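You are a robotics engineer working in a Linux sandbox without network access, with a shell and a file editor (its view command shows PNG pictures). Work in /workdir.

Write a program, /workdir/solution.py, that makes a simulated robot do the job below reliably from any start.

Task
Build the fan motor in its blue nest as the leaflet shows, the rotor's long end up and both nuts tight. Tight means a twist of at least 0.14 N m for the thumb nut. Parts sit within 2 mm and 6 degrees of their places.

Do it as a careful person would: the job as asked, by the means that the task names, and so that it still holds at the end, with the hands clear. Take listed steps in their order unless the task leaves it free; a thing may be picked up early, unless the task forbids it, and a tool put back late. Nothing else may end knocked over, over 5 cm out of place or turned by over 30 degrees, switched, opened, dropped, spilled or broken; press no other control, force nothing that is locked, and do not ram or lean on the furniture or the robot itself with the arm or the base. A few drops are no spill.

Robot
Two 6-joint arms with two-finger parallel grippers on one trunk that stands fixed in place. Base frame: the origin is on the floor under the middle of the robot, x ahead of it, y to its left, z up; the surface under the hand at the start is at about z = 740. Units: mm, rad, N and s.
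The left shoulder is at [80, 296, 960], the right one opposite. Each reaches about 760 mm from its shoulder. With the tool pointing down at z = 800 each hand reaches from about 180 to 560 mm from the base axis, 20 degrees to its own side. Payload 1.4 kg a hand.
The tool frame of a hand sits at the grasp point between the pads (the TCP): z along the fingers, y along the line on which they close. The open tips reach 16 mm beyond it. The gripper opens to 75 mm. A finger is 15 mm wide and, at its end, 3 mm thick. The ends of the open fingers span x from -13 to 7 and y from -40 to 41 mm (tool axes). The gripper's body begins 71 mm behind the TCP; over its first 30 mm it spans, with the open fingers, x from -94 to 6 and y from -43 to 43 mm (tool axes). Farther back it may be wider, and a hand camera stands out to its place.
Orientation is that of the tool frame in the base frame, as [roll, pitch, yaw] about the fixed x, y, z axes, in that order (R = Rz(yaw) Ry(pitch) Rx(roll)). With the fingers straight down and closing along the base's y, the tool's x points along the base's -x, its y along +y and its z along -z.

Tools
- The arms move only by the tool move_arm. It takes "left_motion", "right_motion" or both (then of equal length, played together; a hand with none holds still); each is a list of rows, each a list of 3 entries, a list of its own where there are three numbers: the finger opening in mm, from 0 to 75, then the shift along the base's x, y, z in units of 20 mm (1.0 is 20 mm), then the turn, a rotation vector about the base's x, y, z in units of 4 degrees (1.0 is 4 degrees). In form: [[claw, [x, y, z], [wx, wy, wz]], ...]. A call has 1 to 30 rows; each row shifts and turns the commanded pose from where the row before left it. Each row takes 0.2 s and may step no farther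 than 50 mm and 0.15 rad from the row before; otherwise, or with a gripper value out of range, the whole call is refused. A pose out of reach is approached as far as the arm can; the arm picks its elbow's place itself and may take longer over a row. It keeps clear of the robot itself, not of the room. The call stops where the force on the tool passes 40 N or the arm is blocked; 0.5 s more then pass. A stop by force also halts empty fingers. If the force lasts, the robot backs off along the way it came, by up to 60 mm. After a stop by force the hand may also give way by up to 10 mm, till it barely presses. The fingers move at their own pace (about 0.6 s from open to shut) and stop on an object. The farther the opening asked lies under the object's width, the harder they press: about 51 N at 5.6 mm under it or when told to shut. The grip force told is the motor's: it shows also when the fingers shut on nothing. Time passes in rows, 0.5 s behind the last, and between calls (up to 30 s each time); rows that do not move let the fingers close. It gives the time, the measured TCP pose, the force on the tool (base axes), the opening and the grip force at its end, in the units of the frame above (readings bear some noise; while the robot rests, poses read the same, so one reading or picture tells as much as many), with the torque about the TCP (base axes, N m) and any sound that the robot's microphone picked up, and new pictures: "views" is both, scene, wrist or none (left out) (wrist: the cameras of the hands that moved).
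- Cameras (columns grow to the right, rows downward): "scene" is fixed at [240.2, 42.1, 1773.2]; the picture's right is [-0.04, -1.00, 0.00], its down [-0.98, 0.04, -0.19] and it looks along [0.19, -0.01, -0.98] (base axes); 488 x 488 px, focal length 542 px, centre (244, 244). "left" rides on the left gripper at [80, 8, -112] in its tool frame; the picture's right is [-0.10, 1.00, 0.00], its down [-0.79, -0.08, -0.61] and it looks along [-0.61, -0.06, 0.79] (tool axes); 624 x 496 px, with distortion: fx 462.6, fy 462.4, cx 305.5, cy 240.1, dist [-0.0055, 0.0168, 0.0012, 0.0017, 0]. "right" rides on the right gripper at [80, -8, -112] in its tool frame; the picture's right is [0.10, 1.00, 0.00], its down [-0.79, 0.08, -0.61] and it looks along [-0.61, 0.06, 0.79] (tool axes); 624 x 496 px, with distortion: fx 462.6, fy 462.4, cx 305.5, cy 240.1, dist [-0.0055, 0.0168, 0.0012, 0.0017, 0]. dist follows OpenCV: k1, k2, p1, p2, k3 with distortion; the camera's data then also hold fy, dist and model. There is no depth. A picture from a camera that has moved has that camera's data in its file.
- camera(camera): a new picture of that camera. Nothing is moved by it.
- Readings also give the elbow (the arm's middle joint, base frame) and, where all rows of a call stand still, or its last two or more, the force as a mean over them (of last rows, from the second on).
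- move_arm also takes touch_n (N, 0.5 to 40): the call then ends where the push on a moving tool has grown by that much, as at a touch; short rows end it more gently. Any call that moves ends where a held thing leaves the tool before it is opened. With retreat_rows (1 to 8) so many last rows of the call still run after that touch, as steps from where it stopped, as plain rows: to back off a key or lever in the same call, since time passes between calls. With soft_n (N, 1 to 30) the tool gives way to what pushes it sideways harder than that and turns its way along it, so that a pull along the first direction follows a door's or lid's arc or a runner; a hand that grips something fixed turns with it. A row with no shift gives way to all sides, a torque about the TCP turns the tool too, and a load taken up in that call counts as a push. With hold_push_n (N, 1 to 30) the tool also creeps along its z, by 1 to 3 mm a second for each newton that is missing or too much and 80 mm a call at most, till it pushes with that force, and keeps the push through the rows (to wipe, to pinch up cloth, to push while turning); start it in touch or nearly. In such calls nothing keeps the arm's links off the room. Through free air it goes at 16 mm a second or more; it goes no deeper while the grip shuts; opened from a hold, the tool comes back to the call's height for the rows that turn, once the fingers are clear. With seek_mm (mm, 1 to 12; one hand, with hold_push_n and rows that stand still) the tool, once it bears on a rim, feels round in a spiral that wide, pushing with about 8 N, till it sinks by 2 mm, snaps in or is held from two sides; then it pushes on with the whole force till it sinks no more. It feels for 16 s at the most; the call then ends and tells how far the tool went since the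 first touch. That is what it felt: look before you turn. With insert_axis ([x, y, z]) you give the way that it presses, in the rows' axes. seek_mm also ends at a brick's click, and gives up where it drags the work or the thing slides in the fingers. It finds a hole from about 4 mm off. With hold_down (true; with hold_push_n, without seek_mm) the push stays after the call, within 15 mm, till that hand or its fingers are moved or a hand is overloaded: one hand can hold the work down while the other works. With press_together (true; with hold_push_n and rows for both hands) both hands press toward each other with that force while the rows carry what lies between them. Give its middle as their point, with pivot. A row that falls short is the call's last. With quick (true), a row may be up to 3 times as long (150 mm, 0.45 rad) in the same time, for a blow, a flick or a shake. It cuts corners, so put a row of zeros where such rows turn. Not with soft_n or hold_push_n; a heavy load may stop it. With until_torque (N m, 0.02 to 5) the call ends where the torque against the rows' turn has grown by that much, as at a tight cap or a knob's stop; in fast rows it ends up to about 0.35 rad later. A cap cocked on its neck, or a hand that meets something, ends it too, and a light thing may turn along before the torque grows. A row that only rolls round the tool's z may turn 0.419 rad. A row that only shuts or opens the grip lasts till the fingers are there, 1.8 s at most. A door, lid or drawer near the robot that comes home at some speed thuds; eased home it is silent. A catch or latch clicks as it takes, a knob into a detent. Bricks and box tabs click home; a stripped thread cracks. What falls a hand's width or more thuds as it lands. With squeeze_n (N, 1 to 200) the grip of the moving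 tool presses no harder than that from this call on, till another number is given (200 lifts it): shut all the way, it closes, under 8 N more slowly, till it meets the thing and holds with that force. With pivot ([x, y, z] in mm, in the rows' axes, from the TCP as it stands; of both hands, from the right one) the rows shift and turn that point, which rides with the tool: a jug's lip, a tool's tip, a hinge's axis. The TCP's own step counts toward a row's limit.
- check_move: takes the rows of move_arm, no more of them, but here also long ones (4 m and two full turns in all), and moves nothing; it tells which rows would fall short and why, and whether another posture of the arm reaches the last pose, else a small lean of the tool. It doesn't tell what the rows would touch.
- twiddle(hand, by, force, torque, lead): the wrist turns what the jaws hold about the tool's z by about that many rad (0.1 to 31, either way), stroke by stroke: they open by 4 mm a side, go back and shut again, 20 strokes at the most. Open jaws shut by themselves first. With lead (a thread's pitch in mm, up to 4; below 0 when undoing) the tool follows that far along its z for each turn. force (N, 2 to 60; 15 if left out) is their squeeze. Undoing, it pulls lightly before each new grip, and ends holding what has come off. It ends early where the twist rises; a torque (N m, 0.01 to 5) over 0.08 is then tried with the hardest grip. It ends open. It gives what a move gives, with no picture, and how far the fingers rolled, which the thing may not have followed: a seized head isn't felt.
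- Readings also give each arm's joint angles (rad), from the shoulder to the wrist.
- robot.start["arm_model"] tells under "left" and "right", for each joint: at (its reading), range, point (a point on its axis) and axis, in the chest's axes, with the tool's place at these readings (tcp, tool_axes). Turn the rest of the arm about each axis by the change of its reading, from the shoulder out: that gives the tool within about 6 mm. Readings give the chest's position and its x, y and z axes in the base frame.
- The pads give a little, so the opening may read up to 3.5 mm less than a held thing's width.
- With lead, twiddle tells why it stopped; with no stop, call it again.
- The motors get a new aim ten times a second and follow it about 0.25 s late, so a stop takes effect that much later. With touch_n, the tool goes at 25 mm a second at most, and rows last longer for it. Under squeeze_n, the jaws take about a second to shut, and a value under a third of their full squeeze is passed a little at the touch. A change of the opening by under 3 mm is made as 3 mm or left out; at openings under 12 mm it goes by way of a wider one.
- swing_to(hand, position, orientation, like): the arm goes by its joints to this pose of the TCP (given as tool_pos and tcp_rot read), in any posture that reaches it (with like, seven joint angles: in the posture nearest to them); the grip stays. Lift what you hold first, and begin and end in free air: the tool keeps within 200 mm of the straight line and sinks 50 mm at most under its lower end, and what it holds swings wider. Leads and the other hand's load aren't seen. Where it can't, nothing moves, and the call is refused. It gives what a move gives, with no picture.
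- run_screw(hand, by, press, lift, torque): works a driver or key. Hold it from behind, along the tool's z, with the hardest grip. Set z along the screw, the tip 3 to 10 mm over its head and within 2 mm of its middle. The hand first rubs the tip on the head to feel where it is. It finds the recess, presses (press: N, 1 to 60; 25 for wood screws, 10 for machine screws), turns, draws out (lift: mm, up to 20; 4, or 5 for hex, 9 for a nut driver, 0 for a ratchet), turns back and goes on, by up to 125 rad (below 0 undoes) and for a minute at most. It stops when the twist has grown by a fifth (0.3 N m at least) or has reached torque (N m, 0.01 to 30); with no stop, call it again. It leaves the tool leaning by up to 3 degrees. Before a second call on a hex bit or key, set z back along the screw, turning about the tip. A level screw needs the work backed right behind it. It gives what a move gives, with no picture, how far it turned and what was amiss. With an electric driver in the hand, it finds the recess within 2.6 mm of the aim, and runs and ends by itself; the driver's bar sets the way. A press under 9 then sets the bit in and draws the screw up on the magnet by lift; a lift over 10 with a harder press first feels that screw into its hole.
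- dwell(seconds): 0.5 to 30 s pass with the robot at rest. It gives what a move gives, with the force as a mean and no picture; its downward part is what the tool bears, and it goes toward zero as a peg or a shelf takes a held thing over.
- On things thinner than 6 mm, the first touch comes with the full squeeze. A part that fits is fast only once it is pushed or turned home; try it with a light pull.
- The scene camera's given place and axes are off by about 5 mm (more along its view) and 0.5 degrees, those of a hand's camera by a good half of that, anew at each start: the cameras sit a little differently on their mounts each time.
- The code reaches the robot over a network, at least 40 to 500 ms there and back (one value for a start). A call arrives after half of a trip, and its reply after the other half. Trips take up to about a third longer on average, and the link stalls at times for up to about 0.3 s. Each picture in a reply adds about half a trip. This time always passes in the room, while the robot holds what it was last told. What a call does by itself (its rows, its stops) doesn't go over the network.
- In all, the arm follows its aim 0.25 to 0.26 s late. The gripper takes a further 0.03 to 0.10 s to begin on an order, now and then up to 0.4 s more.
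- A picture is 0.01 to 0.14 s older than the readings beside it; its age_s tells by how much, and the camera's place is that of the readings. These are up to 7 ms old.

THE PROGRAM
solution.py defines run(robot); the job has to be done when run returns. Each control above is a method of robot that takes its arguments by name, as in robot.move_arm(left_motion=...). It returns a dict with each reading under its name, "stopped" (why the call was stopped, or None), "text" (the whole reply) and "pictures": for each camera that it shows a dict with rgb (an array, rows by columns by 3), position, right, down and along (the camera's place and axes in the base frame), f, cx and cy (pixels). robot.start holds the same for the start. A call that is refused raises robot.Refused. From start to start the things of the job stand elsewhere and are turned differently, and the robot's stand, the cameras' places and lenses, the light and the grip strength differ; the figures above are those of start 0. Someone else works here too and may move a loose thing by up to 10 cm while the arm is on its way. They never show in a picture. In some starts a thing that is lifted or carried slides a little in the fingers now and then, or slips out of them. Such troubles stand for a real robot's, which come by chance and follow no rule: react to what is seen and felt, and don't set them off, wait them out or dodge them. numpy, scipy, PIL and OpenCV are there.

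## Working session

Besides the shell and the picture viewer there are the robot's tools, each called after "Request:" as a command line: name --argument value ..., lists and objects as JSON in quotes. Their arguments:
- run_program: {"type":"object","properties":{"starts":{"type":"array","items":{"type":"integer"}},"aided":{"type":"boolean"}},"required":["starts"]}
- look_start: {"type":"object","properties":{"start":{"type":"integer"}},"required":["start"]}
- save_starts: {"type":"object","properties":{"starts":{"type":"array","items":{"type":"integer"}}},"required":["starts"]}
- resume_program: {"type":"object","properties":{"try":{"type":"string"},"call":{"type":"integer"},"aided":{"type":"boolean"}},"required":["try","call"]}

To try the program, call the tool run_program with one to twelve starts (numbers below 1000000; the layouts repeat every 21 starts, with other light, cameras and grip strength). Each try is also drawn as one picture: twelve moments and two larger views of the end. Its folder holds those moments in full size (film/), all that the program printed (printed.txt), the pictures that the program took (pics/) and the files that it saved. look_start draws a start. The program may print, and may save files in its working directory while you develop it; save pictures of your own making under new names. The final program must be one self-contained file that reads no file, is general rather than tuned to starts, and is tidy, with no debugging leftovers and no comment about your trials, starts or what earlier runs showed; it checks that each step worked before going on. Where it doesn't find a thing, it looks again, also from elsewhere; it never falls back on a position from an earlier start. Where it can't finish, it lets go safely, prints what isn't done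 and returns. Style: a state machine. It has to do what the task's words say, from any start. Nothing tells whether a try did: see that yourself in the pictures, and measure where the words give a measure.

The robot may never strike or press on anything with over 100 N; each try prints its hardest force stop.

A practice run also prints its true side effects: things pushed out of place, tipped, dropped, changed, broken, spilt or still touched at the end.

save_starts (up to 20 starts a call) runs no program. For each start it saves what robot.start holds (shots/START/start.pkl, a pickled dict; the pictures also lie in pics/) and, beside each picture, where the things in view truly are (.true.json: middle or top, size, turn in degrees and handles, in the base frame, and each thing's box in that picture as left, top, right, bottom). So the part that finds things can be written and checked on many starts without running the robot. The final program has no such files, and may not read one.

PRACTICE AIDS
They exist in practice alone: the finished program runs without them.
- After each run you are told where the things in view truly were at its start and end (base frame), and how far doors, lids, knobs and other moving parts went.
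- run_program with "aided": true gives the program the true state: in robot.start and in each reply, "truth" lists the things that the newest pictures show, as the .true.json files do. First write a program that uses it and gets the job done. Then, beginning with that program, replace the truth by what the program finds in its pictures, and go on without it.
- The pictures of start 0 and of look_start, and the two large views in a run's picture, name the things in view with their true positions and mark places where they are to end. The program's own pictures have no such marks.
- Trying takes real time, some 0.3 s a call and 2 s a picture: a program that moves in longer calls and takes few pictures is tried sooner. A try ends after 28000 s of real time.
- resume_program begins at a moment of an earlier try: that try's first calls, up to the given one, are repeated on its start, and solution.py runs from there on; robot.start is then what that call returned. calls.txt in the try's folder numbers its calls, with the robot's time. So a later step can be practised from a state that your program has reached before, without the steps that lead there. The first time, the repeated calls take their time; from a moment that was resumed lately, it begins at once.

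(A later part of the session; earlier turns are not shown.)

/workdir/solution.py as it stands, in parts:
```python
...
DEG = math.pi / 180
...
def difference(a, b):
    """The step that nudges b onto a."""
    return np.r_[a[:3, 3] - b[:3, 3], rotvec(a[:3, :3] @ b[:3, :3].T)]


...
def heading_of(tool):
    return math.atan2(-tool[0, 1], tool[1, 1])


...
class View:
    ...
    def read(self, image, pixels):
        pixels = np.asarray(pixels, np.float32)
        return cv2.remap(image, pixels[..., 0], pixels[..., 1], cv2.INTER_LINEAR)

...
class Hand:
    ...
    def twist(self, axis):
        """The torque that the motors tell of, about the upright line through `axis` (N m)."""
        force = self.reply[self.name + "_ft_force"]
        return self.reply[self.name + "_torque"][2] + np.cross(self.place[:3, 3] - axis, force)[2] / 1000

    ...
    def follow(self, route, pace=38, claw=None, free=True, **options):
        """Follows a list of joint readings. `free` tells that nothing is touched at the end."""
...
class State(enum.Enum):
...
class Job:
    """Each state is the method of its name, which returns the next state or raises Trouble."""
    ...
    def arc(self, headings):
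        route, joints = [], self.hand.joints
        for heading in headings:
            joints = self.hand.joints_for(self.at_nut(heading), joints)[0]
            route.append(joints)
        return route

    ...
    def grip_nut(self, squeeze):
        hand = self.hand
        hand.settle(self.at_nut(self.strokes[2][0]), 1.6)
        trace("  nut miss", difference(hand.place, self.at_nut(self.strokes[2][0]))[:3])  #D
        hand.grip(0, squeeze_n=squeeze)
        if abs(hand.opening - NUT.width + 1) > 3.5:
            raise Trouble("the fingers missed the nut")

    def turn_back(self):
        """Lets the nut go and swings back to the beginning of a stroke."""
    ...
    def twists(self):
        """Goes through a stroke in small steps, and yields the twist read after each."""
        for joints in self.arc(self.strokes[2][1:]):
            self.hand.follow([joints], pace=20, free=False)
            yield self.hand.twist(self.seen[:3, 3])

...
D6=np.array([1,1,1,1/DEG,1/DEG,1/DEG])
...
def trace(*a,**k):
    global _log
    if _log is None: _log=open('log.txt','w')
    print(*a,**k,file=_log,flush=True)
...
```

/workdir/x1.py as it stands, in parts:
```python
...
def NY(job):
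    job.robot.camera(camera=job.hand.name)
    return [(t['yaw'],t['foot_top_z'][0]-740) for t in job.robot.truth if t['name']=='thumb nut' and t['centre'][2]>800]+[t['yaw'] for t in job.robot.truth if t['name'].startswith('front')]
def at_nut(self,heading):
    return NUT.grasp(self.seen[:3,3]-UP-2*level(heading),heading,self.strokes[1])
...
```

```bash
cd /workdir && cat src/a_geom.py; cat x1.py; cat build.py devrun.py sub.py st.py pp.py
```

```text
import collections
import enum
import functools
import itertools
import math

import cv2
import numpy as np
from scipy.spatial import ConvexHull
from scipy.spatial.transform import Rotation

# ---------------------------------------------------------------------------------------------
# Poses (4 x 4 matrices, mm)
# ---------------------------------------------------------------------------------------------

DEG = math.pi / 180
UP = np.array([0.0, 0.0, 1.0])


def pose(position=(0, 0, 0), rotation=None):
    t = np.eye(4)
    t[:3, 3] = position
    if rotation is not None:
        t[:3, :3] = rotation
    return t


def turn(rotvec):
    return cv2.Rodrigues(np.asarray(rotvec, float))[0]


def rotvec(rotation):
    return Rotation.from_matrix(rotation).as_rotvec()


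def upright(position, yaw=0.0):
    return pose(position, turn(UP * yaw))


def inverse(t):
    return pose(-t[:3, :3].T @ t[:3, 3], t[:3, :3].T)


def apply(t, points):
    return np.asarray(points, float) @ t[:3, :3].T + t[:3, 3]


def shifted(t, shift):
    return pose(t[:3, 3] + shift, t[:3, :3])


def nudged(t, step):
    """The pose shifted by step[:3] and turned about its own origin by step[3:], in outer axes."""
    return pose(t[:3, 3] + step[:3], turn(step[3:]) @ t[:3, :3])


def difference(a, b):
    """The step that nudges b onto a."""
    return np.r_[a[:3, 3] - b[:3, 3], rotvec(a[:3, :3] @ b[:3, :3].T)]


def separation(a, b):
    """About how far the points of a small thing differ between two poses."""
    return float(np.linalg.norm(difference(a, b) * [1, 1, 1, 40, 40, 40]))


def yaw_of(t):
    return math.atan2(t[1, 0], t[0, 0])


def lean_of(t):
    return math.acos(np.clip(t[2, 2], -1, 1))


def wrap(angle, period=2 * math.pi):
    return (angle + period / 2) % period - period / 2


def unit(v):
    return v / np.maximum(np.linalg.norm(v, axis=-1, keepdims=True), 1e-9)


def level(heading):
    return np.array([math.cos(heading), math.sin(heading), 0.0])


def heading_of(tool):
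    return math.atan2(-tool[0, 1], tool[1, 1])


def tool_axes(heading, tilt):
    """Fingers down, closing level, their tips swung out by `tilt` toward `heading`."""
    return turn(UP * heading) @ turn([0, -tilt, 0]) @ np.diag([-1.0, 1.0, -1.0])


# ---------------------------------------------------------------------------------------------
# Shapes: solids that hide things, and edges to be found in pictures
# ---------------------------------------------------------------------------------------------


class Prism:
    """An upright cylinder or square block, with a round or square bore if one is given."""

    def __init__(self, half, z, centre=(0, 0), bore=0.0, square=False, square_bore=False):
        self.half = np.ones(2) * half
        self.z = z
        self.centre = np.array(centre, float)
        self.bore = bore
        self.square = square
        self.square_bore = square_bore

    def moved(self, shift):
        return Prism(self.half, np.add(self.z, shift[2]), self.centre + shift[:2], self.bore, self.square,
                     self.square_bore)

    def hides(self, points, eye):
        ray = eye - points
        dz = np.where(np.abs(ray[:, 2]) < 1e-6, 1e-6, ray[:, 2])
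        ends = (np.array(self.z)[:, None] - points[:, 2]) / dz
        near, far = np.maximum(ends.min(0), 0), np.minimum(ends.max(0), 1)
        a = points[:, :2] + near[:, None] * ray[:, :2] - self.centre
        run = (far - near)[:, None] * ray[:, :2] + 1e-9
        if self.square:
            cuts = np.stack([(-self.half - a) / run, (self.half - a) / run])
            hit = np.maximum(cuts.min(0).max(1), 0) < np.minimum(cuts.max(0).min(1), 1)
        else:
            along = np.clip(-(a * run).sum(1) / (run * run).sum(1), 0, 1)
            hit = np.linalg.norm(a + along[:, None] * run, axis=1) < self.half[0]
        if self.bore:
            order = np.inf if self.square_bore else 2
            hit &= np.linalg.norm([a, a + run], ord=order, axis=2).max(0) > self.bore
        return hit & (near < far)

    def distance(self, points):
        flat = np.abs(points[:, :2] - self.centre)
        if self.square:
            over = flat - self.half
            side = np.linalg.norm(np.maximum(over, 0), axis=1) + np.minimum(over.max(1), 0)
        else:
            side = np.linalg.norm(flat, axis=1) - self.half[0]
        if self.bore:
            order = np.inf if self.square_bore else 2
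            side = np.maximum(side, self.bore - np.linalg.norm(flat, ord=order, axis=1))
        height = np.maximum(self.z[0] - points[:, 2], points[:, 2] - self.z[1])
        return np.hypot(np.maximum(side, 0), np.maximum(height, 0)) + np.minimum(np.maximum(side, height), 0)


class Hull:
    """The convex solid round some corners."""

    def __init__(self, corners, margin=0.0):
        self.corners = np.array(corners, float)
        self.planes = np.unique(ConvexHull(corners).equations.round(5), axis=0)
        self.planes[:, 3] -= margin

    def hides(self, points, eye):
        height = points @ self.planes[:, :3].T + self.planes[:, 3]
        rate = (eye - points) @ self.planes[:, :3].T + 1e-9
        cut = -height / rate
        enter = np.where(rate < 0, cut, 0).max(1)
        leave = np.where(rate > 0, cut, 1).min(1)
        return np.maximum(enter, 0) < np.minimum(leave, 1)

    def distance(self, points):
        return (points @ self.planes[:, :3].T + self.planes[:, 3]).max(1)


# How the colour (red, green, blue) changes across an edge, outward; ANY takes every change.
ANY = (0.0, 0.0, 0.0)
DARKER = (-0.58, -0.58, -0.58)
BRIGHTER = (0.58, 0.58, 0.58)
FROM_BLUE = (0.4, 0.6, -1.0)
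TO_BLUE = (-0.9, -0.1, 1.0)
FROM_BRASS = (-1.0, 0.0, 0.8)
FROM_COPPER = (-1.0, 0.2, 0.6)
FROM_RED = (-1.0, 0.6, 0.6)
TO_RED = (1.0, -0.6, -0.6)


class Shape:
    """A rigid thing. Each edge sample has a place, a tangent, an outward way and a colour change."""

    def __init__(self, solids=()):
        self.solids = list(solids)
        self.samples = np.zeros((0, 12))
        self.flanks = np.zeros((0, 7))

    def add(self, places, tangents, outward, colour):
        columns = [np.broadcast_to(c, np.shape(places)) for c in (places, tangents, outward, colour)]
        self.samples = np.vstack([self.samples, np.hstack(columns)])

    def joined(self, other, shift=(0, 0, 0)):
        """This shape with another one, whose origin lies at `shift`."""
        both = Shape(self.solids + [solid.moved(shift) for solid in other.solids])
        both.samples = np.vstack([self.samples, other.samples + np.r_[shift, np.zeros(9)]])
        both.flanks = np.vstack([self.flanks, other.flanks + np.r_[shift, np.zeros(4)]])
        return both

    def distance(self, points):
        return min(solid.distance(points).min() for solid in self.solids)

    def rods(self):
        """Balls (x, y, z, radius) that fill the thin upright solids, such as studs."""
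        return np.array([[*solid.centre, z, solid.half[0]] for solid in self.solids if solid.half[0] < 4
                         for z in np.arange(solid.z[1] - 1, solid.z[0], -3)]).reshape(-1, 4)

    def line(self, start, end, outward, colour=ANY, pitch=2.5):
        start, end = np.array(start, float), np.array(end, float)
        count = max(2, int(np.linalg.norm(end - start) / pitch))
        along = (np.arange(count)[:, None] + 0.5) / count
        self.add(start + along * (end - start), unit(end - start), outward, colour)

    def circle(self, radius, z, colour=ANY, centre=(0, 0), outward=(1, 0), pitch=1.6, arc=(0, 360)):
        """`outward` is (radial, upward)."""
        count = max(4, int((arc[1] - arc[0]) * DEG * radius / pitch))
        angle = (arc[0] + (np.arange(count) + 0.5) / count * (arc[1] - arc[0])) * DEG
        radial = np.c_[np.cos(angle), np.sin(angle), np.zeros(count)]
        self.add(radius * radial + [*centre, z], np.cross(UP, radial),
                 outward[0] * radial + outward[1] * UP, colour)

    def outline(self, half, z, colour=ANY, outward=(1, 0), corner=0.0, trim=1.0):
        half = np.ones(2) * half
        for quarter, (sx, sy) in enumerate([(1, 1), (-1, 1), (-1, -1), (1, -1)]):
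            normal = np.array([[1, 0, 0], [0, 1, 0], [-1, 0, 0], [0, -1, 0]][quarter], float)
            middle = normal * [*half, 0] + UP * z
            span = np.cross(UP, normal) * (half[1 - quarter % 2] - (corner or trim))
            self.line(middle - span, middle + span, outward[0] * normal + outward[1] * UP, colour)
            if corner:
                self.circle(corner, z, colour, (half - corner) * [sx, sy], outward,
                            arc=(90 * quarter, 90 * quarter + 90))

    def flank(self, radius, z, colour=ANY, centre=(0, 0), pitch=2.0):
        """The two sides of a cylinder; where they lie depends on the point of view."""
        count = max(1, int((z[1] - z[0]) / pitch))
        heights = z[0] + (np.arange(count) + 0.5) / count * (z[1] - z[0])
        self.flanks = np.vstack([self.flanks, [[*centre, h, radius, *colour] for h in heights]])

    def edges(self, eye):
        axis, radius = self.flanks[:, :3], self.flanks[:, 3:4]
        toward = (eye - axis) * [1, 1, 0]
        cosine = np.minimum(radius / np.linalg.norm(toward + 1e-9, axis=1, keepdims=True), 1)
        rows = [self.samples]
        for side in (1, -1):
            radial = unit(toward) * cosine + side * np.cross(UP, unit(toward)) * np.sqrt(1 - cosine ** 2)
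            rows.append(np.hstack([axis + radius * radial, np.broadcast_to(UP, axis.shape),
                                   radial, self.flanks[:, 4:]]))
        return np.vstack(rows)


def hidden(points, eye, bodies):
    """Which points lie behind one of the bodies, given as (shape, pose)."""
    points = points + 0.5 * unit(eye - points)
    behind = np.zeros(len(points), bool)
    for shape, place in bodies:
        back = inverse(place)
        local, local_eye = apply(back, points), apply(back, eye)
        for solid in shape.solids[::-1]:
            behind[~behind] = solid.hides(local[~behind], local_eye)
    return behind
KEEP=False
def NY(job):
    job.robot.camera(camera=job.hand.name)
    return [(t['yaw'],t['foot_top_z'][0]-740) for t in job.robot.truth if t['name']=='thumb nut' and t['centre'][2]>800]+[t['yaw'] for t in job.robot.truth if t['name'].startswith('front')]
def at_nut(self,heading):
    return NUT.grasp(self.seen[:3,3]-UP-2*level(heading),heading,self.strokes[1])
Job.at_nut=at_nut
def run_down(job):
    self=job;site,step=job.site,job.step
    self.strokes=site.stroke(step);hand,headings=self.use(self.strokes[0]),self.strokes[2]
    site.attend(hand);middle=headings[len(headings)//2]
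    self.travel(shifted(self.at_nut(middle),38*UP),claw=NUT_CLAW,look=True);self.see_nut()
    hand.go(shifted(self.at_nut(middle),12*UP),pace=10,look=True);self.see_nut()
    hand.go(self.at_nut(middle),pace=4)
    hand.follow(self.arc([h for h in headings if h<middle]),look=True);self.see_nut()
    self.turn_back()
    def loosen():
        hand.ease();hand.grip(NUT_CLAW);now=heading_of(hand.place)
        hand.follow(self.arc([h for h in headings if h<now] or headings[-1:]),look=True);self.see_nut()
        hand.settle(self.at_nut(headings[-1]),1.6);hand.grip(0,squeeze_n=200)
        hand.follow(self.arc(headings[::-1][1:]),pace=24,free=False);trace('LOOSE',NY(job));self.turn_back()
    trace('START',NY(job));loosen()
    self.grip_nut(200)
    for tw in self.twists(): trace('  T',round(tw,2),NY(job))
    self.turn_back();self.grip_nut(200)
    for k,tw in enumerate(self.twists()):
        trace('  T',round(tw,2),NY(job))
        if k>5: break
    for sq,ut in ((200,0.1),(200,0.16),(40,0.16),(200,0.22)):
        loosen()
        for k in range(3):
            self.grip_nut(sq)
            hand.follow(self.arc(headings[1:]),pace=20,free=False,until_torque=ut)
            trace('UT',sq,ut,hand.reply['stopped'],'hand turned',round((headings[0]-heading_of(hand.place))/DEG),'twist',round(hand.twist(self.seen[:3,3]),2),NY(job),hand.reply[hand.name+'_finger_force'],difference(hand.place,self.at_nut(heading_of(hand.place)))*D6)
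            self.turn_back()
    return State.END
Job.run_down=run_down
import sys,glob,re
# build.py final | dev [run call STATE] | files...
src=''.join(open(f).read() for f in sorted(glob.glob('/workdir/src/[a-z]_*.py')))
a=sys.argv[1:] or ['dev']
if a[0]=='final': src=''.join(l for l in src.splitlines(True) if not l.rstrip().endswith('#D'))
else:
    src+=open('/workdir/devrun.py').read()+'RESUME=%r\n'%((a[1],int(a[2]),a[3]) if len(a)>3 else None,)
    if len(a)==2 or len(a)==5: src+=open(a[-1]).read()
open('/workdir/solution.py','w').write(src)


# ---- development harness
import pickle,time,os,io,sys
np.set_printoptions(precision=2,suppress=True,linewidth=250)
D6=np.array([1,1,1,1/DEG,1/DEG,1/DEG])
_log=None
def trace(*a,**k):
    global _log
    if _log is None: _log=open('log.txt','w')
    print(*a,**k,file=_log,flush=True)
_rec=None
def record(what,h,**k):
    global _rec
    if _rec is None: _rec=open('rec.pkl','wb')
    if 'fit' in k:
        f=k.pop('fit');k.update(place=f.place,information=f.information,agreement=f.agreement,step=f.step,loose=bool(f.slopes[0,36]),errors=h.errors.copy())
    r=h.reply
    pickle.dump(dict(what=what,n=h.robot.n,hand=h.name,joints=h.joints,slack=h.slack,weight=h.weight,push=h.push,aim=h.aim,command=h.command,read=h.read,tool=h.place,lag=h.lag.values.copy(),
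        force=r[h.name+'_ft_force'],torque=r[h.name+'_torque'],opening=h.opening,time=r.get('time_s'),text=r.get('text'),**k),_rec);_rec.flush()
class Counter:
    """Counts calls and pictures, keeps the last truth."""
    def __init__(s,robot,n=0):
        s.robot=robot;s.Refused=robot.Refused;s.start=robot.start;s.n=n;s.pics=0;s.time=0;s.truth=robot.start.get('truth');s.t0=time.time()
    def __getattr__(s,name):
        if name.startswith('__'): raise AttributeError(name)
        def call(**kw):
            r=getattr(s.robot,name)(**kw);s.n+=1;s.pics+=len(r.get('pictures') or {});s.time=r.get('time_s',s.time)
            if r.get('pictures') and r.get('truth'): s.truth=r['truth']
            odd=[l for l in r['text'].split('\n') if not l.startswith(('left','right','chest','time_s','picture','/')) or 'reach' in l]
            if odd: trace('  {',s.n,' | '.join(odd)[:300],'}')
            return r
        return call
class _P(pickle.Pickler):
    def persistent_id(s,o):
        if isinstance(o,Counter): return 'robot'
        if isinstance(o,type) and globals().get(o.__name__) is o: return 'g:'+o.__name__
        if isinstance(o,State): return 's:'+o.name
        if isinstance(o,Kind): return 'k:%d'%KINDS.index(o)
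        if isinstance(o,Step): return 't:%d'%STEPS.index(o)
        if isinstance(o,dict) and 'rgb' in o: return 'none'
def _load(f,robot):
    class U(pickle.Unpickler):
        def persistent_load(s,p):
            if p=='robot': return robot
            if p=='none': return None
            k,v=p.split(':');return {'g':lambda:globals()[v],'s':lambda:State[v],'k':lambda:KINDS[int(v)],'t':lambda:STEPS[int(v)]}[k]()
    return U(open(f,'rb')).load()
def enter(job,state):
    r=job.robot
    trace(f'\n== {state.name} {job.steps[0].name if job.steps else ""} call {r.n} pics {r.pics} t {r.time} real {time.time()-r.t0:.0f}')
    if state in (State.NEXT_STEP,State.RECOVER,State.FINISH) and r.truth: trace('  truth',[(t['name'][:9],*t['centre'][:2],t['foot_top_z'][0]-740,t.get('tilt')) for t in r.truth if 'leaflet' not in t['name']])
    if KEEP and state not in (State.FIND_NEST,State.CALIBRATE):
        ch=job.site.chart if job.site else None
        if ch: ch.sights=[];ch.room=ch.room.astype(np.float16)
        import gzip
        with gzip.open(f'state_{r.n}_{state.name}.pkl','wb',1) as f: _P(f).dump((job,state))
KEEP=True
def run(robot):
    if RESUME:
        import gzip,glob
        f=glob.glob(f'/workdir/runs/{RESUME[0]}/state_{RESUME[1]}_{RESUME[2]}.pkl')[0];open('/tmp/_s%d.pkl'%os.getpid(),'wb').write(gzip.open(f).read())
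        rb=Counter(robot,RESUME[1]);job,state=_load('/tmp/_s%d.pkl'%os.getpid(),rb)
        for h in job.hands: h.reply={**h.reply,'pictures':None}
        job.run(state)
    else: Job(Counter(robot)).run()
def sub(p,*pairs):
    p='/workdir/src/'+p;s=open(p).read()
    for a,b in pairs:
        if isinstance(a,tuple):
            i=s.index(a[0]);assert s.count(a[0])==1,(p,a[0],s.count(a[0]));j=s.index(a[1],i+1) if a[1] else len(s);s=s[:i]+b+s[j:]
        else:
            assert s.count(a)==1,(p,a,s.count(a))
            s=s.replace(a,b)
    open(p,'w').write(s)
from dev import *
import gzip
exec(open('/workdir/devrun.py').read().split('def enter')[0].replace('def trace','def trace_').replace('def record','def record_'))
def state(run,call,name=None):
    f=glob.glob(f'/workdir/runs/{run}*/state_{call}_{name or "*"}.pkl')[0];open('/tmp/_st.pkl','wb').write(gzip.open(f).read())
    class U(pickle.Unpickler):
        def find_class(s,m,n): return globals()[n] if n in globals() and not m.startswith(('numpy','collections','builtins')) else super().find_class(m,n)
        def persistent_load(s,p):
            if p in('robot','none'): return None
            k,v=p.split(':');return {'g':lambda:globals()[v],'s':lambda:State[v],'k':lambda:KINDS[int(v)],'t':lambda:STEPS[int(v)]}[k]()
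    return U(open('/tmp/_st.pkl','rb')).load()[0]
import sys,glob,os
# pp.py run first last [cols scale] : tiles the pictures first+1..last in the log's count
def pics(run): return sorted([f for f in glob.glob(f'/workdir/runs/{run}*/pics/*.png') if not os.path.basename(f).startswith('000')],key=lambda f:int(os.path.basename(f).split('_')[0]))
if __name__=='__main__':
    a=sys.argv;P=pics(a[1])[int(a[2]):int(a[3])]
    os.system(f'python /workdir/tile.py /workdir/tmp/a.png {a[4] if len(a)>4 else 3} {a[5] if len(a)>5 else 0.9} 1 '+' '.join(P))
```

```bash
cd /workdir && ls runs | tail -12; grep -E "^(START|LOOSE|UT)|  T |\{" runs/044*/log.txt | cut -c1-260 | head -90; cat runs/044*/printed.txt | tail -30
```

```text
034_start63
035_start63
036_start63
037_start63
038_start64
038_start67
039_start67
040_start67
041_start67
042_start67
043_start67
044_start64
  { 474 taken }
START [(-166.0, 70.0), -180.0]
  { 481 taken }
LOOSE [(-69.0, 71.0), -179.0]
  { 493 taken }
  T 0.11 [(-75.0, 71.0), -179.0]
  { 495 taken }
  T 0.14 [(-81.0, 71.0), -179.0]
  { 497 taken }
  T 0.12 [(-87.0, 71.0), -179.0]
  { 499 taken }
  T 0.1 [(-93.0, 71.0), -180.0]
  { 501 taken }
  T 0.09 [(-99.0, 71.0), -180.0]
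  { 503 taken }
  T 0.14 [(-105.0, 71.0), -180.0]
  { 505 taken }
  T 0.06 [(-110.0, 71.0), 180.0]
  { 507 taken }
  T 0.07 [(-117.0, 71.0), 180.0]
  { 509 taken }
  T 0.16 [(-122.0, 70.0), 180.0]
  { 511 taken }
  T 0.12 [(-128.0, 71.0), 180.0]
  { 513 taken }
  T 0.13 [(-134.0, 71.0), 180.0]
  { 515 taken }
  T 0.16 [(-139.0, 71.0), 180.0]
  { 517 taken }
  T 0.15 [(-145.0, 70.0), 179.0]
  { 519 taken }
  T 0.22 [(-150.0, 70.0), 179.0]
  { 521 taken }
  T 0.14 [(-151.0, 70.0), 179.0]
  { 523 taken }
  T 0.17 [(-152.0, 70.0), 179.0]
  { 530 taken }
  T 0.22 [(-152.0, 70.0), 179.0]
  { 532 taken }
  T 0.22 [(-156.0, 70.0), 179.0]
  { 534 taken }
  T 0.26 [(-162.0, 70.0), 179.0]
  { 536 taken }
  T 0.27 [(-167.0, 70.0), 179.0]
  { 538 taken }
  T 0.32 [(-173.0, 70.0), 179.0]
  { 540 taken }
  T 0.41 [(-179.0, 70.0), 179.0]
  { 542 taken }
  T 0.34 [(176.0, 70.0), 179.0]
  { 549 taken }
LOOSE [(-100.0, 71.0), -179.0]
  { 556 stopped in row 8 (left hand): the torque grew by the amount asked; the commanded pose is now the measured one }
  { 557 taken }
UT 200 0.1 stopped in row 8 (left hand): the torque grew by the amount asked; the commanded pose is now the measured one hand turned 24 twist -0.04 [(-125.0, 70.0), 180.0] 59.7 [-1.37  0.45 -1.01 -0.34  0.49 -0.  ]
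  { 563 stopped in row 3 (left hand): the torque grew by the amount asked; the commanded pose is now the measured one }
  { 564 taken }
UT 200 0.1 stopped in row 3 (left hand): the torque grew by the amount asked; the commanded pose is now the measured one hand turned 4 twist -0.02 [(-129.0, 70.0), -180.0] 60.5 [-0.16  1.03 -0.21  0.24 -0.12 -0.  ]
  { 571 stopped in row 3 (left hand): the torque grew by the amount asked; the commanded pose is now the measured one }
  { 572 taken }
UT 200 0.1 stopped in row 3 (left hand): the torque grew by the amount asked; the commanded pose is now the measured one hand turned 3 twist -0.07 [(-132.0, 71.0), 179.0] 59.6 [ 0.33  1.44  0.17 -0.14 -0.32  0.  ]
  { 582 taken }
LOOSE [(-37.0, 71.0), -180.0]
  { 589 taken }
UT 200 0.16 None hand turned 95 twist 0.18 [(-133.0, 71.0), 180.0] 60.1 [ 3.67  1.4   2.72  0.2  -0.67  0.  ]
  { 595 stopped in row 7 (left hand): the torque grew by the amount asked; the commanded pose is now the measured one }
  { 596 taken }
UT 200 0.16 stopped in row 7 (left hand): the torque grew by the amount asked; the commanded pose is now the measured one hand turned 21 twist -0.08 [(-154.0, 70.0), 180.0] 59.3 [-0.13  1.03 -0.24 -0.21  0.08 -0.  ]
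  { 602 stopped in row 9 (left hand): the torque grew by the amount asked; the commanded pose is now the measured one }
  { 603 taken }
UT 200 0.16 stopped in row 9 (left hand): the torque grew by the amount asked; the commanded pose is now the measured one hand turned 28 twist -0.02 [(-172.0, 70.0), 180.0] 59.9 [-0.06  0.47 -0.42 -0.31 -0.32  0.  ]
  { 613 taken }
LOOSE [(-76.0, 71.0), -179.0]
  { 621 taken }
UT 40 0.16 None hand turned 96 twist 0.05 [(-156.0, 70.0), 179.0] 35.6 [ 3.74  0.72  1.72  0.53 -0.57  0.  ]
  { 627 stopped in row 8 (left hand): the torque grew by the amount asked; the commanded pose is now the measured one }
  { 628 taken }
UT 40 0.16 stopped in row 8 (left hand): the torque grew by the amount asked; the commanded pose is now the measured one hand turned 20 twist -0.11 [(-165.0, 70.0), -180.0] 35.4 [ 1.3   0.87 -2.67 -0.   -0.49 -0.  ]
  { 636 stopped in row 8 (left hand): the torque grew by the amount asked; the commanded pose is now the measured one }
  { 637 taken }
UT 40 0.16 stopped in row 8 (left hand): the torque grew by the amount asked; the commanded pose is now the measured one hand turned 21 twist -0.06 [(-166.0, 70.0), -180.0] 34.3 [ 0.14  0.05 -0.78 -0.12  0.14 -0.  ]
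  { 647 taken }
LOOSE [(-70.0, 71.0), -179.0]
  { 654 taken }
UT 200 0.22 None hand turned 96 twist 0.06 [(-154.0, 70.0), 179.0] 60.2 [ 2.99  0.02  1.98  0.42 -0.84  0.  ]
  { 660 stopped in row 8 (left hand): the torque grew by the amount asked; the commanded pose is now the measured one }
  { 661 taken }
UT 200 0.22 stopped in row 8 (left hand): the torque grew by the amount asked; the commanded pose is now the measured one hand turned 24 twist -0.01 [(-169.0, 70.0), 179.0] 60.0 [ 0.86  0.12  0.61 -0.07 -0.38  0.  ]
  { 666 stopped in row 4 (left hand): the torque grew by the amount asked; the commanded pose is now the measured one }
  { 667 taken }
```

```bash
cd /workdir && ls runs/044*/ runs/038_start64 | head -60 | tr '\n' ' '; python - <<'E'
s=open('/workdir/x1.py').read()
i=s.index("    trace('START'")
s=s[:i]+'''    trace('START',NY(job))
    trace('IDLE',np.array(list(self.twists())));self.turn_back()
    for ut in (0.04,0.06,0.08,0.1,0.13):
        hand.follow(self.arc(headings[1:8]),pace=12,free=False,until_torque=ut)
        trace('EMPTY',ut,hand.reply['stopped'],'hand turned',round((headings[0]-heading_of(hand.place))/DEG));self.turn_back()
    for ut in (0.25,0.25,0.3,0.3,0.35,0.35,0.45,0.45,0.6,0.6,0.9,0.9):
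        self.grip_nut(200)
        hand.follow(self.arc(headings[1:8]),pace=12,free=False,until_torque=ut)
        trace('UT',ut,hand.reply['stopped'],'hand turned',round((headings[0]-heading_of(hand.place))/DEG),'twist',round(hand.twist(self.seen[:3,3]),2),NY(job),hand.reply[hand.name+'_finger_force'],difference(hand.place,self.at_nut(heading_of(hand.place)))*D6)
        self.turn_back();trace('AFTER',NY(job))
    return State.END
Job.run_down=run_down
'''
open('/workdir/x1.py','w').write(s)
E
grep RESUME= solution.py; python build.py dev 038_start64 466 $(grep -o "466, '[A-Z_]*'" solution.py | cut -d"'" -f2) x1.py; grep RESUME= solution.py
```

```text
runs/038_start64: calls.txt film.png log.txt printed.txt rec.pkl solution.py state_104_PICK.pkl state_111_INSERT.pkl state_119_RELEASE.pkl state_124_CHECK.pkl state_125_PRESS.pkl state_134_CHECK.pkl state_135_PRESS.pkl state_144_CHECK.pkl state_145_PRESS.pkl state_14_SURVEY.pkl state_154_CHECK.pkl state_155_NEXT_STEP.pkl state_155_SURVEY.pkl state_161_PICK.pkl state_170_INSERT.pkl state_179_RELEASE.pkl state_184_CHECK.pkl state_185_NEXT_STEP.pkl state_185_SURVEY.pkl state_191_PICK.pkl state_199_INSERT.pkl state_206_RELEASE.pkl state_20_PICK.pkl state_211_CHECK.pkl state_212_NEXT_STEP.pkl state_212_SURVEY.pkl state_218_PICK.pkl state_229_SET_DOWN.pkl state_237_SURVEY.pkl state_243_PICK.pkl state_250_INSERT.pkl state_258_RELEASE.pkl state_263_CHECK.pkl state_264_NEXT_STEP.pkl state_264_SURVEY.pkl state_270_PICK.pkl state_279_INSERT.pkl state_28_INSERT.pkl state_290_RELEASE.pkl state_293_CHECK.pkl state_294_RUN_DOWN.pkl state_34_RELEASE.pkl state_39_CHECK.pkl state_40_PRESS.pkl state_463_RECOVER.pkl state_465_CHECK.pkl state_466_RUN_DOWN.pkl state_49_CHECK.pkl state_504_TIGHTEN.pkl state_50_NEXT_STEP.pkl state_50_SURVEY.pkl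 state_531_CHECK.pkl state_532_NEXT_STEP.pkl RESUME=('038_start64', 466, 'RUN_DOWN')
RESUME=('038_start64', 466, 'RUN_DOWN')
```

Request:
resume_program --try "038_start64" --call 466 --aided true

```text
start 64: the program ran to its end; ended at 1186 s after 142 calls; force stops 0; side effects: none; picture: runs/045_start64/film.png
truly, at the start (base frame, mm): ball bearing middle [447.0, 117.0, 743.0], turned 10.0 degrees; ball bearing middle [554.0, 414.0, 743.0], turned 34.0 degrees; wound stator middle [650.0, 172.0, 758.0], turned -180.0 degrees; rotor middle [419.0, 237.0, 786.0], turned -60.0 degrees; front motor bracket middle [553.0, -96.0, 752.0], turned 109.0 degrees; thumb nut middle [331.0, 111.0, 746.0], turned -154.0 degrees; thumb nut middle [543.0, -180.0, 746.0], turned -48.0 degrees; rear motor bracket middle [535.0, 190.0, 783.0], turned -90.0 degrees
truly, at the end (base frame, mm): wound stator middle [535.0, 189.0, 780.0], turned 179.0 degrees; rotor middle [535.0, 190.0, 796.0], turned -65.0 degrees; front motor bracket middle [535.0, 190.0, 802.0], turned 179.0 degrees; thumb nut middle [558.0, 166.0, 816.0], turned 131.0 degrees; thumb nut middle [543.0, -180.0, 746.0], turned -48.0 degrees; rear motor bracket middle [535.0, 190.0, 783.0], turned -91.0 degrees; motor leaflet middle [805.0, 139.0, 873.0], turned -93.0 degrees
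```

```bash
cd /workdir && grep -E "(START|IDLE|EMPTY|AFTER|UT )|\{" runs/045*/log.txt | grep -v taken | sed 's/the torque grew by the amount asked; the commanded pose is now the measured one/TG/' | cut -c1-260 | head -90
```

```text
START [(-166.0, 70.0), -180.0]
IDLE [0.08 0.11 0.07 0.03 0.09 0.05 0.02 0.05 0.1  0.1  0.04 0.1  0.09 0.04 0.1  0.11]
EMPTY 0.04 None hand turned 42
EMPTY 0.06 None hand turned 42
EMPTY 0.08 None hand turned 42
EMPTY 0.1 None hand turned 42
EMPTY 0.13 None hand turned 42
  { 515 stopped in row 3 (left hand): TG }
UT 0.25 stopped in row 3 (left hand): TG hand turned 2 twist -0.03 [(-168.0, 70.0), 179.0] 59.9 [-0.21  0.75  0.83 -0.05  0.25  0.  ]
AFTER [(-168.0, 70.0), 179.0]
  { 523 stopped in row 4 (left hand): TG }
UT 0.25 stopped in row 4 (left hand): TG hand turned 4 twist -0.02 [(-172.0, 70.0), 179.0] 60.0 [-1.45 -0.72 -1.06 -0.33  0.5  -0.  ]
AFTER [(-172.0, 70.0), 179.0]
UT 0.3 None hand turned 42 twist 0.13 [(166.0, 70.0), 179.0] 60.7 [ 0.1  -2.16 -0.82  0.33  0.33  0.  ]
AFTER [(166.0, 70.0), 179.0]
  { 540 stopped in row 4 (left hand): TG }
UT 0.3 stopped in row 4 (left hand): TG hand turned 4 twist 0.04 [(166.0, 70.0), 179.0] 59.5 [ 0.19  0.8  -1.06 -0.08 -0.18  0.  ]
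AFTER [(166.0, 70.0), 179.0]
  { 548 stopped in row 5 (left hand): TG }
UT 0.35 stopped in row 5 (left hand): TG hand turned 5 twist -0.04 [(166.0, 70.0), 179.0] 59.7 [ 0.24  0.2  -0.43 -0.17 -0.45  0.  ]
AFTER [(166.0, 70.0), 179.0]
  { 556 stopped in row 5 (left hand): TG }
UT 0.35 stopped in row 5 (left hand): TG hand turned 6 twist 0.04 [(165.0, 70.0), 179.0] 60.3 [ 0.85  2.02  0.27 -0.19 -0.18  0.  ]
AFTER [(165.0, 70.0), 179.0]
  { 564 stopped in row 12 (left hand): TG }
UT 0.45 stopped in row 12 (left hand): TG hand turned 19 twist -0.07 [(153.0, 70.0), -179.0] 59.7 [ 0.23  0.55  0.18 -0.22 -0.16  0.  ]
AFTER [(153.0, 70.0), -179.0]
  { 571 stopped in row 13 (left hand): TG }
UT 0.45 stopped in row 13 (left hand): TG hand turned 24 twist -0.01 [(148.0, 70.0), 179.0] 60.7 [-0.19  0.42 -0.39 -0.26  0.32 -0.  ]
AFTER [(148.0, 70.0), 179.0]
UT 0.6 None hand turned 39 twist 0.59 [(136.0, 70.0), 179.0] 59.5 [ 0.58 -2.5  -1.7  -0.4   0.14  0.  ]
AFTER [(136.0, 70.0), 179.0]
UT 0.6 None hand turned 39 twist 0.59 [(134.0, 70.0), 179.0] 60.0 [-0.32 -2.01 -1.52 -0.15  0.51 -0.  ]
AFTER [(134.0, 70.0), 179.0]
UT 0.9 None hand turned 40 twist 0.54 [(133.0, 70.0), 179.0] 59.9 [ 1.16 -2.87 -2.59 -0.32  0.02  0.  ]
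AFTER [(133.0, 70.0), 179.0]
UT 0.9 None hand turned 40 twist 0.58 [(131.0, 70.0), 179.0] 60.0 [ 0.84 -1.58  0.59 -0.27  0.08  0.  ]
AFTER [(131.0, 70.0), 179.0]
```

```bash
cd /workdir && grep -E "^== (CHECK|NEXT)|on stack|truth" runs/038_start64/log.txt | cut -c1-200 | head -50; echo; grep -E "^== (CHECK|NEXT)|on stack" runs/038_start67/log.txt | cut -c1-200 | head -20
```

```text
== CHECK lower bearing call 39 pics 27 t 80.0 real 69
[1.00/228][0.90/269] on stack 0.95 164 [ 0.33  0.09 16.47  0.33 -0.76  0.  ]
== CHECK lower bearing call 49 pics 30 t 100.3 real 87
[0.97/202][0.89/253] on stack 0.99 154 [-0.25  0.3  14.06  0.73 -0.38 -0.01]
== NEXT_STEP lower bearing call 50 pics 31 t 102.6 real 89
  truth [('ball bear', 447.0, 117.0, 0.0, 0), ('ball bear', 534.0, 190.0, 14.0, 0), ('wound sta', 650.0, 172.0, 0.0, 0), ('rotor', 419.0, 237.0, 0.0, 0), ('front mot', 553.0, -96.0, 0.0, 0), ('thumb n
  truth [('ball bear', 447.0, 117.0, 0.0, 0), ('ball bear', 534.0, 190.0, 14.0, 0), ('wound sta', 650.0, 172.0, 0.0, 0), ('rotor', 419.0, 237.0, 0.0, 0), ('front mot', 553.0, -96.0, 0.0, 0), ('thumb n
== CHECK stator call 61 pics 39 t 126.5 real 106
[0.92/149][0.89/188] on stack 0.25 354 [-0.48  0.1  26.62 -0.54 -1.09 -0.67]
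  truth [('ball bear', 447.0, 117.0, 0.0, 0), ('ball bear', 534.0, 190.0, 14.0, 0), ('wound sta', 650.0, 172.0, 0.0, 0), ('rotor', 419.0, 237.0, 0.0, 0), ('front mot', 553.0, -96.0, 0.0, 0), ('thumb n
== CHECK stator call 73 pics 48 t 153.1 real 123
[0.97/149][0.82/180] on stack 0.24 351 [ 0.2   0.25 21.04 -1.24  0.5  -0.74]
  truth [('ball bear', 447.0, 117.0, 0.0, 0), ('ball bear', 534.0, 190.0, 14.0, 0), ('wound sta', 650.0, 172.0, 0.0, 0), ('rotor', 419.0, 237.0, 0.0, 0), ('front mot', 553.0, -96.0, 0.0, 0), ('thumb n
== CHECK stator call 85 pics 57 t 180.1 real 140
[0.99/166][0.92/183] on stack 0.24 356 [ 0.07  0.55 26.01 -1.34 -0.11 -0.6 ]
  truth [('ball bear', 447.0, 117.0, 0.0, 0), ('ball bear', 534.0, 190.0, 14.0, 0), ('wound sta', 650.0, 172.0, 0.0, 0), ('rotor', 419.0, 237.0, 0.0, 0), ('front mot', 553.0, -96.0, 0.0, 0), ('thumb n
== CHECK stator call 97 pics 66 t 207.3 real 156
[0.93/135][0.82/185] on stack 0.24 352 [-0.64  0.11 26.3  -0.66 -0.62 -0.27]
== CHECK stator call 124 pics 84 t 260.8 real 206
[0.94/140][0.79/183] on stack 0.86 339 [-0.18  0.46 23.39  0.14 -0.01 -0.04]
== CHECK stator call 134 pics 87 t 279.8 real 230
[0.93/147][0.83/183] on stack 0.84 349 [-0.17  0.38 23.36  0.14 -0.    0.09]
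== CHECK stator call 144 pics 90 t 299.1 real 251
[0.89/152][0.81/182] on stack 0.84 347 [-0.26  0.45 23.46  0.17 -0.03  0.02]
== CHECK stator call 154 pics 93 t 318.5 real 274
[0.90/143][0.81/188] on stack 0.87 344 [-0.18  0.43 23.21  0.08 -0.07  0.09]
== NEXT_STEP stator call 155 pics 94 t 320.6 real 275
  truth [('ball bear', 447.0, 117.0, 0.0, 0), ('ball bear', 535.0, 190.0, 14.0, 1), ('wound sta', 536.0, 190.0, 22.0, 0), ('rotor', 419.0, 237.0, 0.0, 0), ('front mot', 553.0, -96.0, 0.0, 0), ('thumb 
== CHECK rotor call 184 pics 110 t 371.6 real 317
[0.93/137][0.85/411] on stack 0.73 113 [-0.08 -0.23  8.5  -0.15 -0.38  0.  ]
== NEXT_STEP rotor call 185 pics 111 t 373.3 real 318
  truth [('ball bear', 447.0, 117.0, 0.0, 0), ('ball bear', 535.0, 190.0, 14.0, 0), ('wound sta', 535.0, 190.0, 22.0, 0), ('rotor', 535.0, 190.0, 10.0, 0), ('front mot', 553.0, -96.0, 0.0, 0), ('thumb
== CHECK upper bearing call 211 pics 127 t 421.1 real 362
[0.94/144][0.79/505] on stack 0.94 140 [-0.43 -0.64 58.19  0.16 -0.87  0.  ]
== NEXT_STEP upper bearing call 212 pics 128 t 422.6 real 363
  truth [('ball bear', 534.0, 190.0, 59.0, 0), ('ball bear', 535.0, 190.0, 14.0, 0), ('wound sta', 535.0, 190.0, 22.0, 0), ('rotor', 535.0, 190.0, 10.0, 0), ('front mot', 553.0, -96.0, 0.0, 0), ('thum
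== CHECK front bracket call 263 pics 155 t 515.2 real 443
[0.98/138][0.86/221] on stack 0.91 304 [-0.08 -0.09 50.72 -0.53 -0.12  0.22]
== NEXT_STEP front bracket call 264 pics 156 t 517.1 real 444
  truth [('ball bear', 535.0, 190.0, 59.0, 0), ('ball bear', 535.0, 190.0, 14.0, 0), ('wound sta', 535.0, 190.0, 22.0, 0), ('rotor', 535.0, 190.0, 10.0, 0), ('front mot', 535.0, 190.0, 50.0, 0), ('thu
== CHECK first nut call 293 pics 172 t 567.6 real 508
[0.97/37][0.88/207] on stack 0.96 108 [-0.07  0.26 75.41 -0.44 -0.78 -0.  ]
[0.00/0][0.83/76] on stack 0.95 106 [ 0.13  0.49 75.17 -0.76 -0.68 -0.01]
[0.00/0][0.81/217] on stack 0.92 105 [ 0.04  0.59 75.13 -0.6  -0.46  0.  ]
[1.00/50][0.79/340] on stack 0.88 112 [-0.5  -0.09 75.53  0.55 -0.47  0.  ]
[1.00/48][0.79/323] on stack 0.9 112 [-0.64  0.04 75.13 -0.36 -0.84 -0.01]
[0.96/52][0.80/344] on stack 0.85 112 [-0.67  0.25 74.82 -0.54 -0.75 -0.01]
[0.79/53][0.79/344] on stack 0.91 112 [-0.72  0.05 74.68 -0.37 -0.71 -0.01]
[1.00/52][0.81/358] on stack 0.88 112 [-0.75  0.23 74.37 -0.52 -0.83 -0.02]
[1.00/48][0.80/325] on stack 0.89 112 [-0.62  0.34 74.15 -0.11 -0.74 -0.01]

== CHECK lower bearing call 38 pics 27 t 81.9 real 70
[0.98/171][0.87/219] on stack 0.92 119 [ 0.03 -0.43 16.75 -0.09  0.69 -0.  ]
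== CHECK lower bearing call 47 pics 30 t 100.5 real 87
[0.95/183][0.89/223] on stack 0.88 110 [-0.03 -0.2  13.99  0.27 -0.31 -0.  ]
== NEXT_STEP lower bearing call 48 pics 31 t 102.2 real 88
== CHECK stator call 79 pics 49 t 163.0 real 141
[0.94/69][0.92/87] on stack 0.88 302 [-0.26  0.58 22.78  0.01  0.32  0.34]
== CHECK stator call 89 pics 52 t 182.8 real 160
[0.96/91][0.97/87] on stack 0.86 318 [-0.28  0.64 22.88 -0.06  0.3   0.17]
== CHECK stator call 99 pics 55 t 203.0 real 181
[0.94/101][0.93/87] on stack 0.88 318 [-0.27  0.69 22.82  0.09  0.25  0.25]
== NEXT_STEP stator call 100 pics 56 t 205.3 real 183
== CHECK rotor call 126 pics 71 t 256.6 real 228
[0.92/100][0.85/381] on stack 0.85 99 [ 0.03 -0.09  9.58 -0.41  0.08 -0.  ]
== NEXT_STEP rotor call 127 pics 72 t 258.7 real 230
== CHECK upper bearing call 137 pics 79 t 281.7 real 244
[0.94/82][0.82/432] on stack 0.4 141 [ 0.07  0.18 65.33 -1.25  2.74 -0.  ]
== CHECK upper bearing call 233 pics 120 t 464.5 real 587
[0.96/52][0.79/421] on stack 0.88 164 [-0.07  0.28 99.82  1.28 -1.92 -0.  ]
== CHECK upper bearing call 243 pics 123 t 481.8 real 607
```

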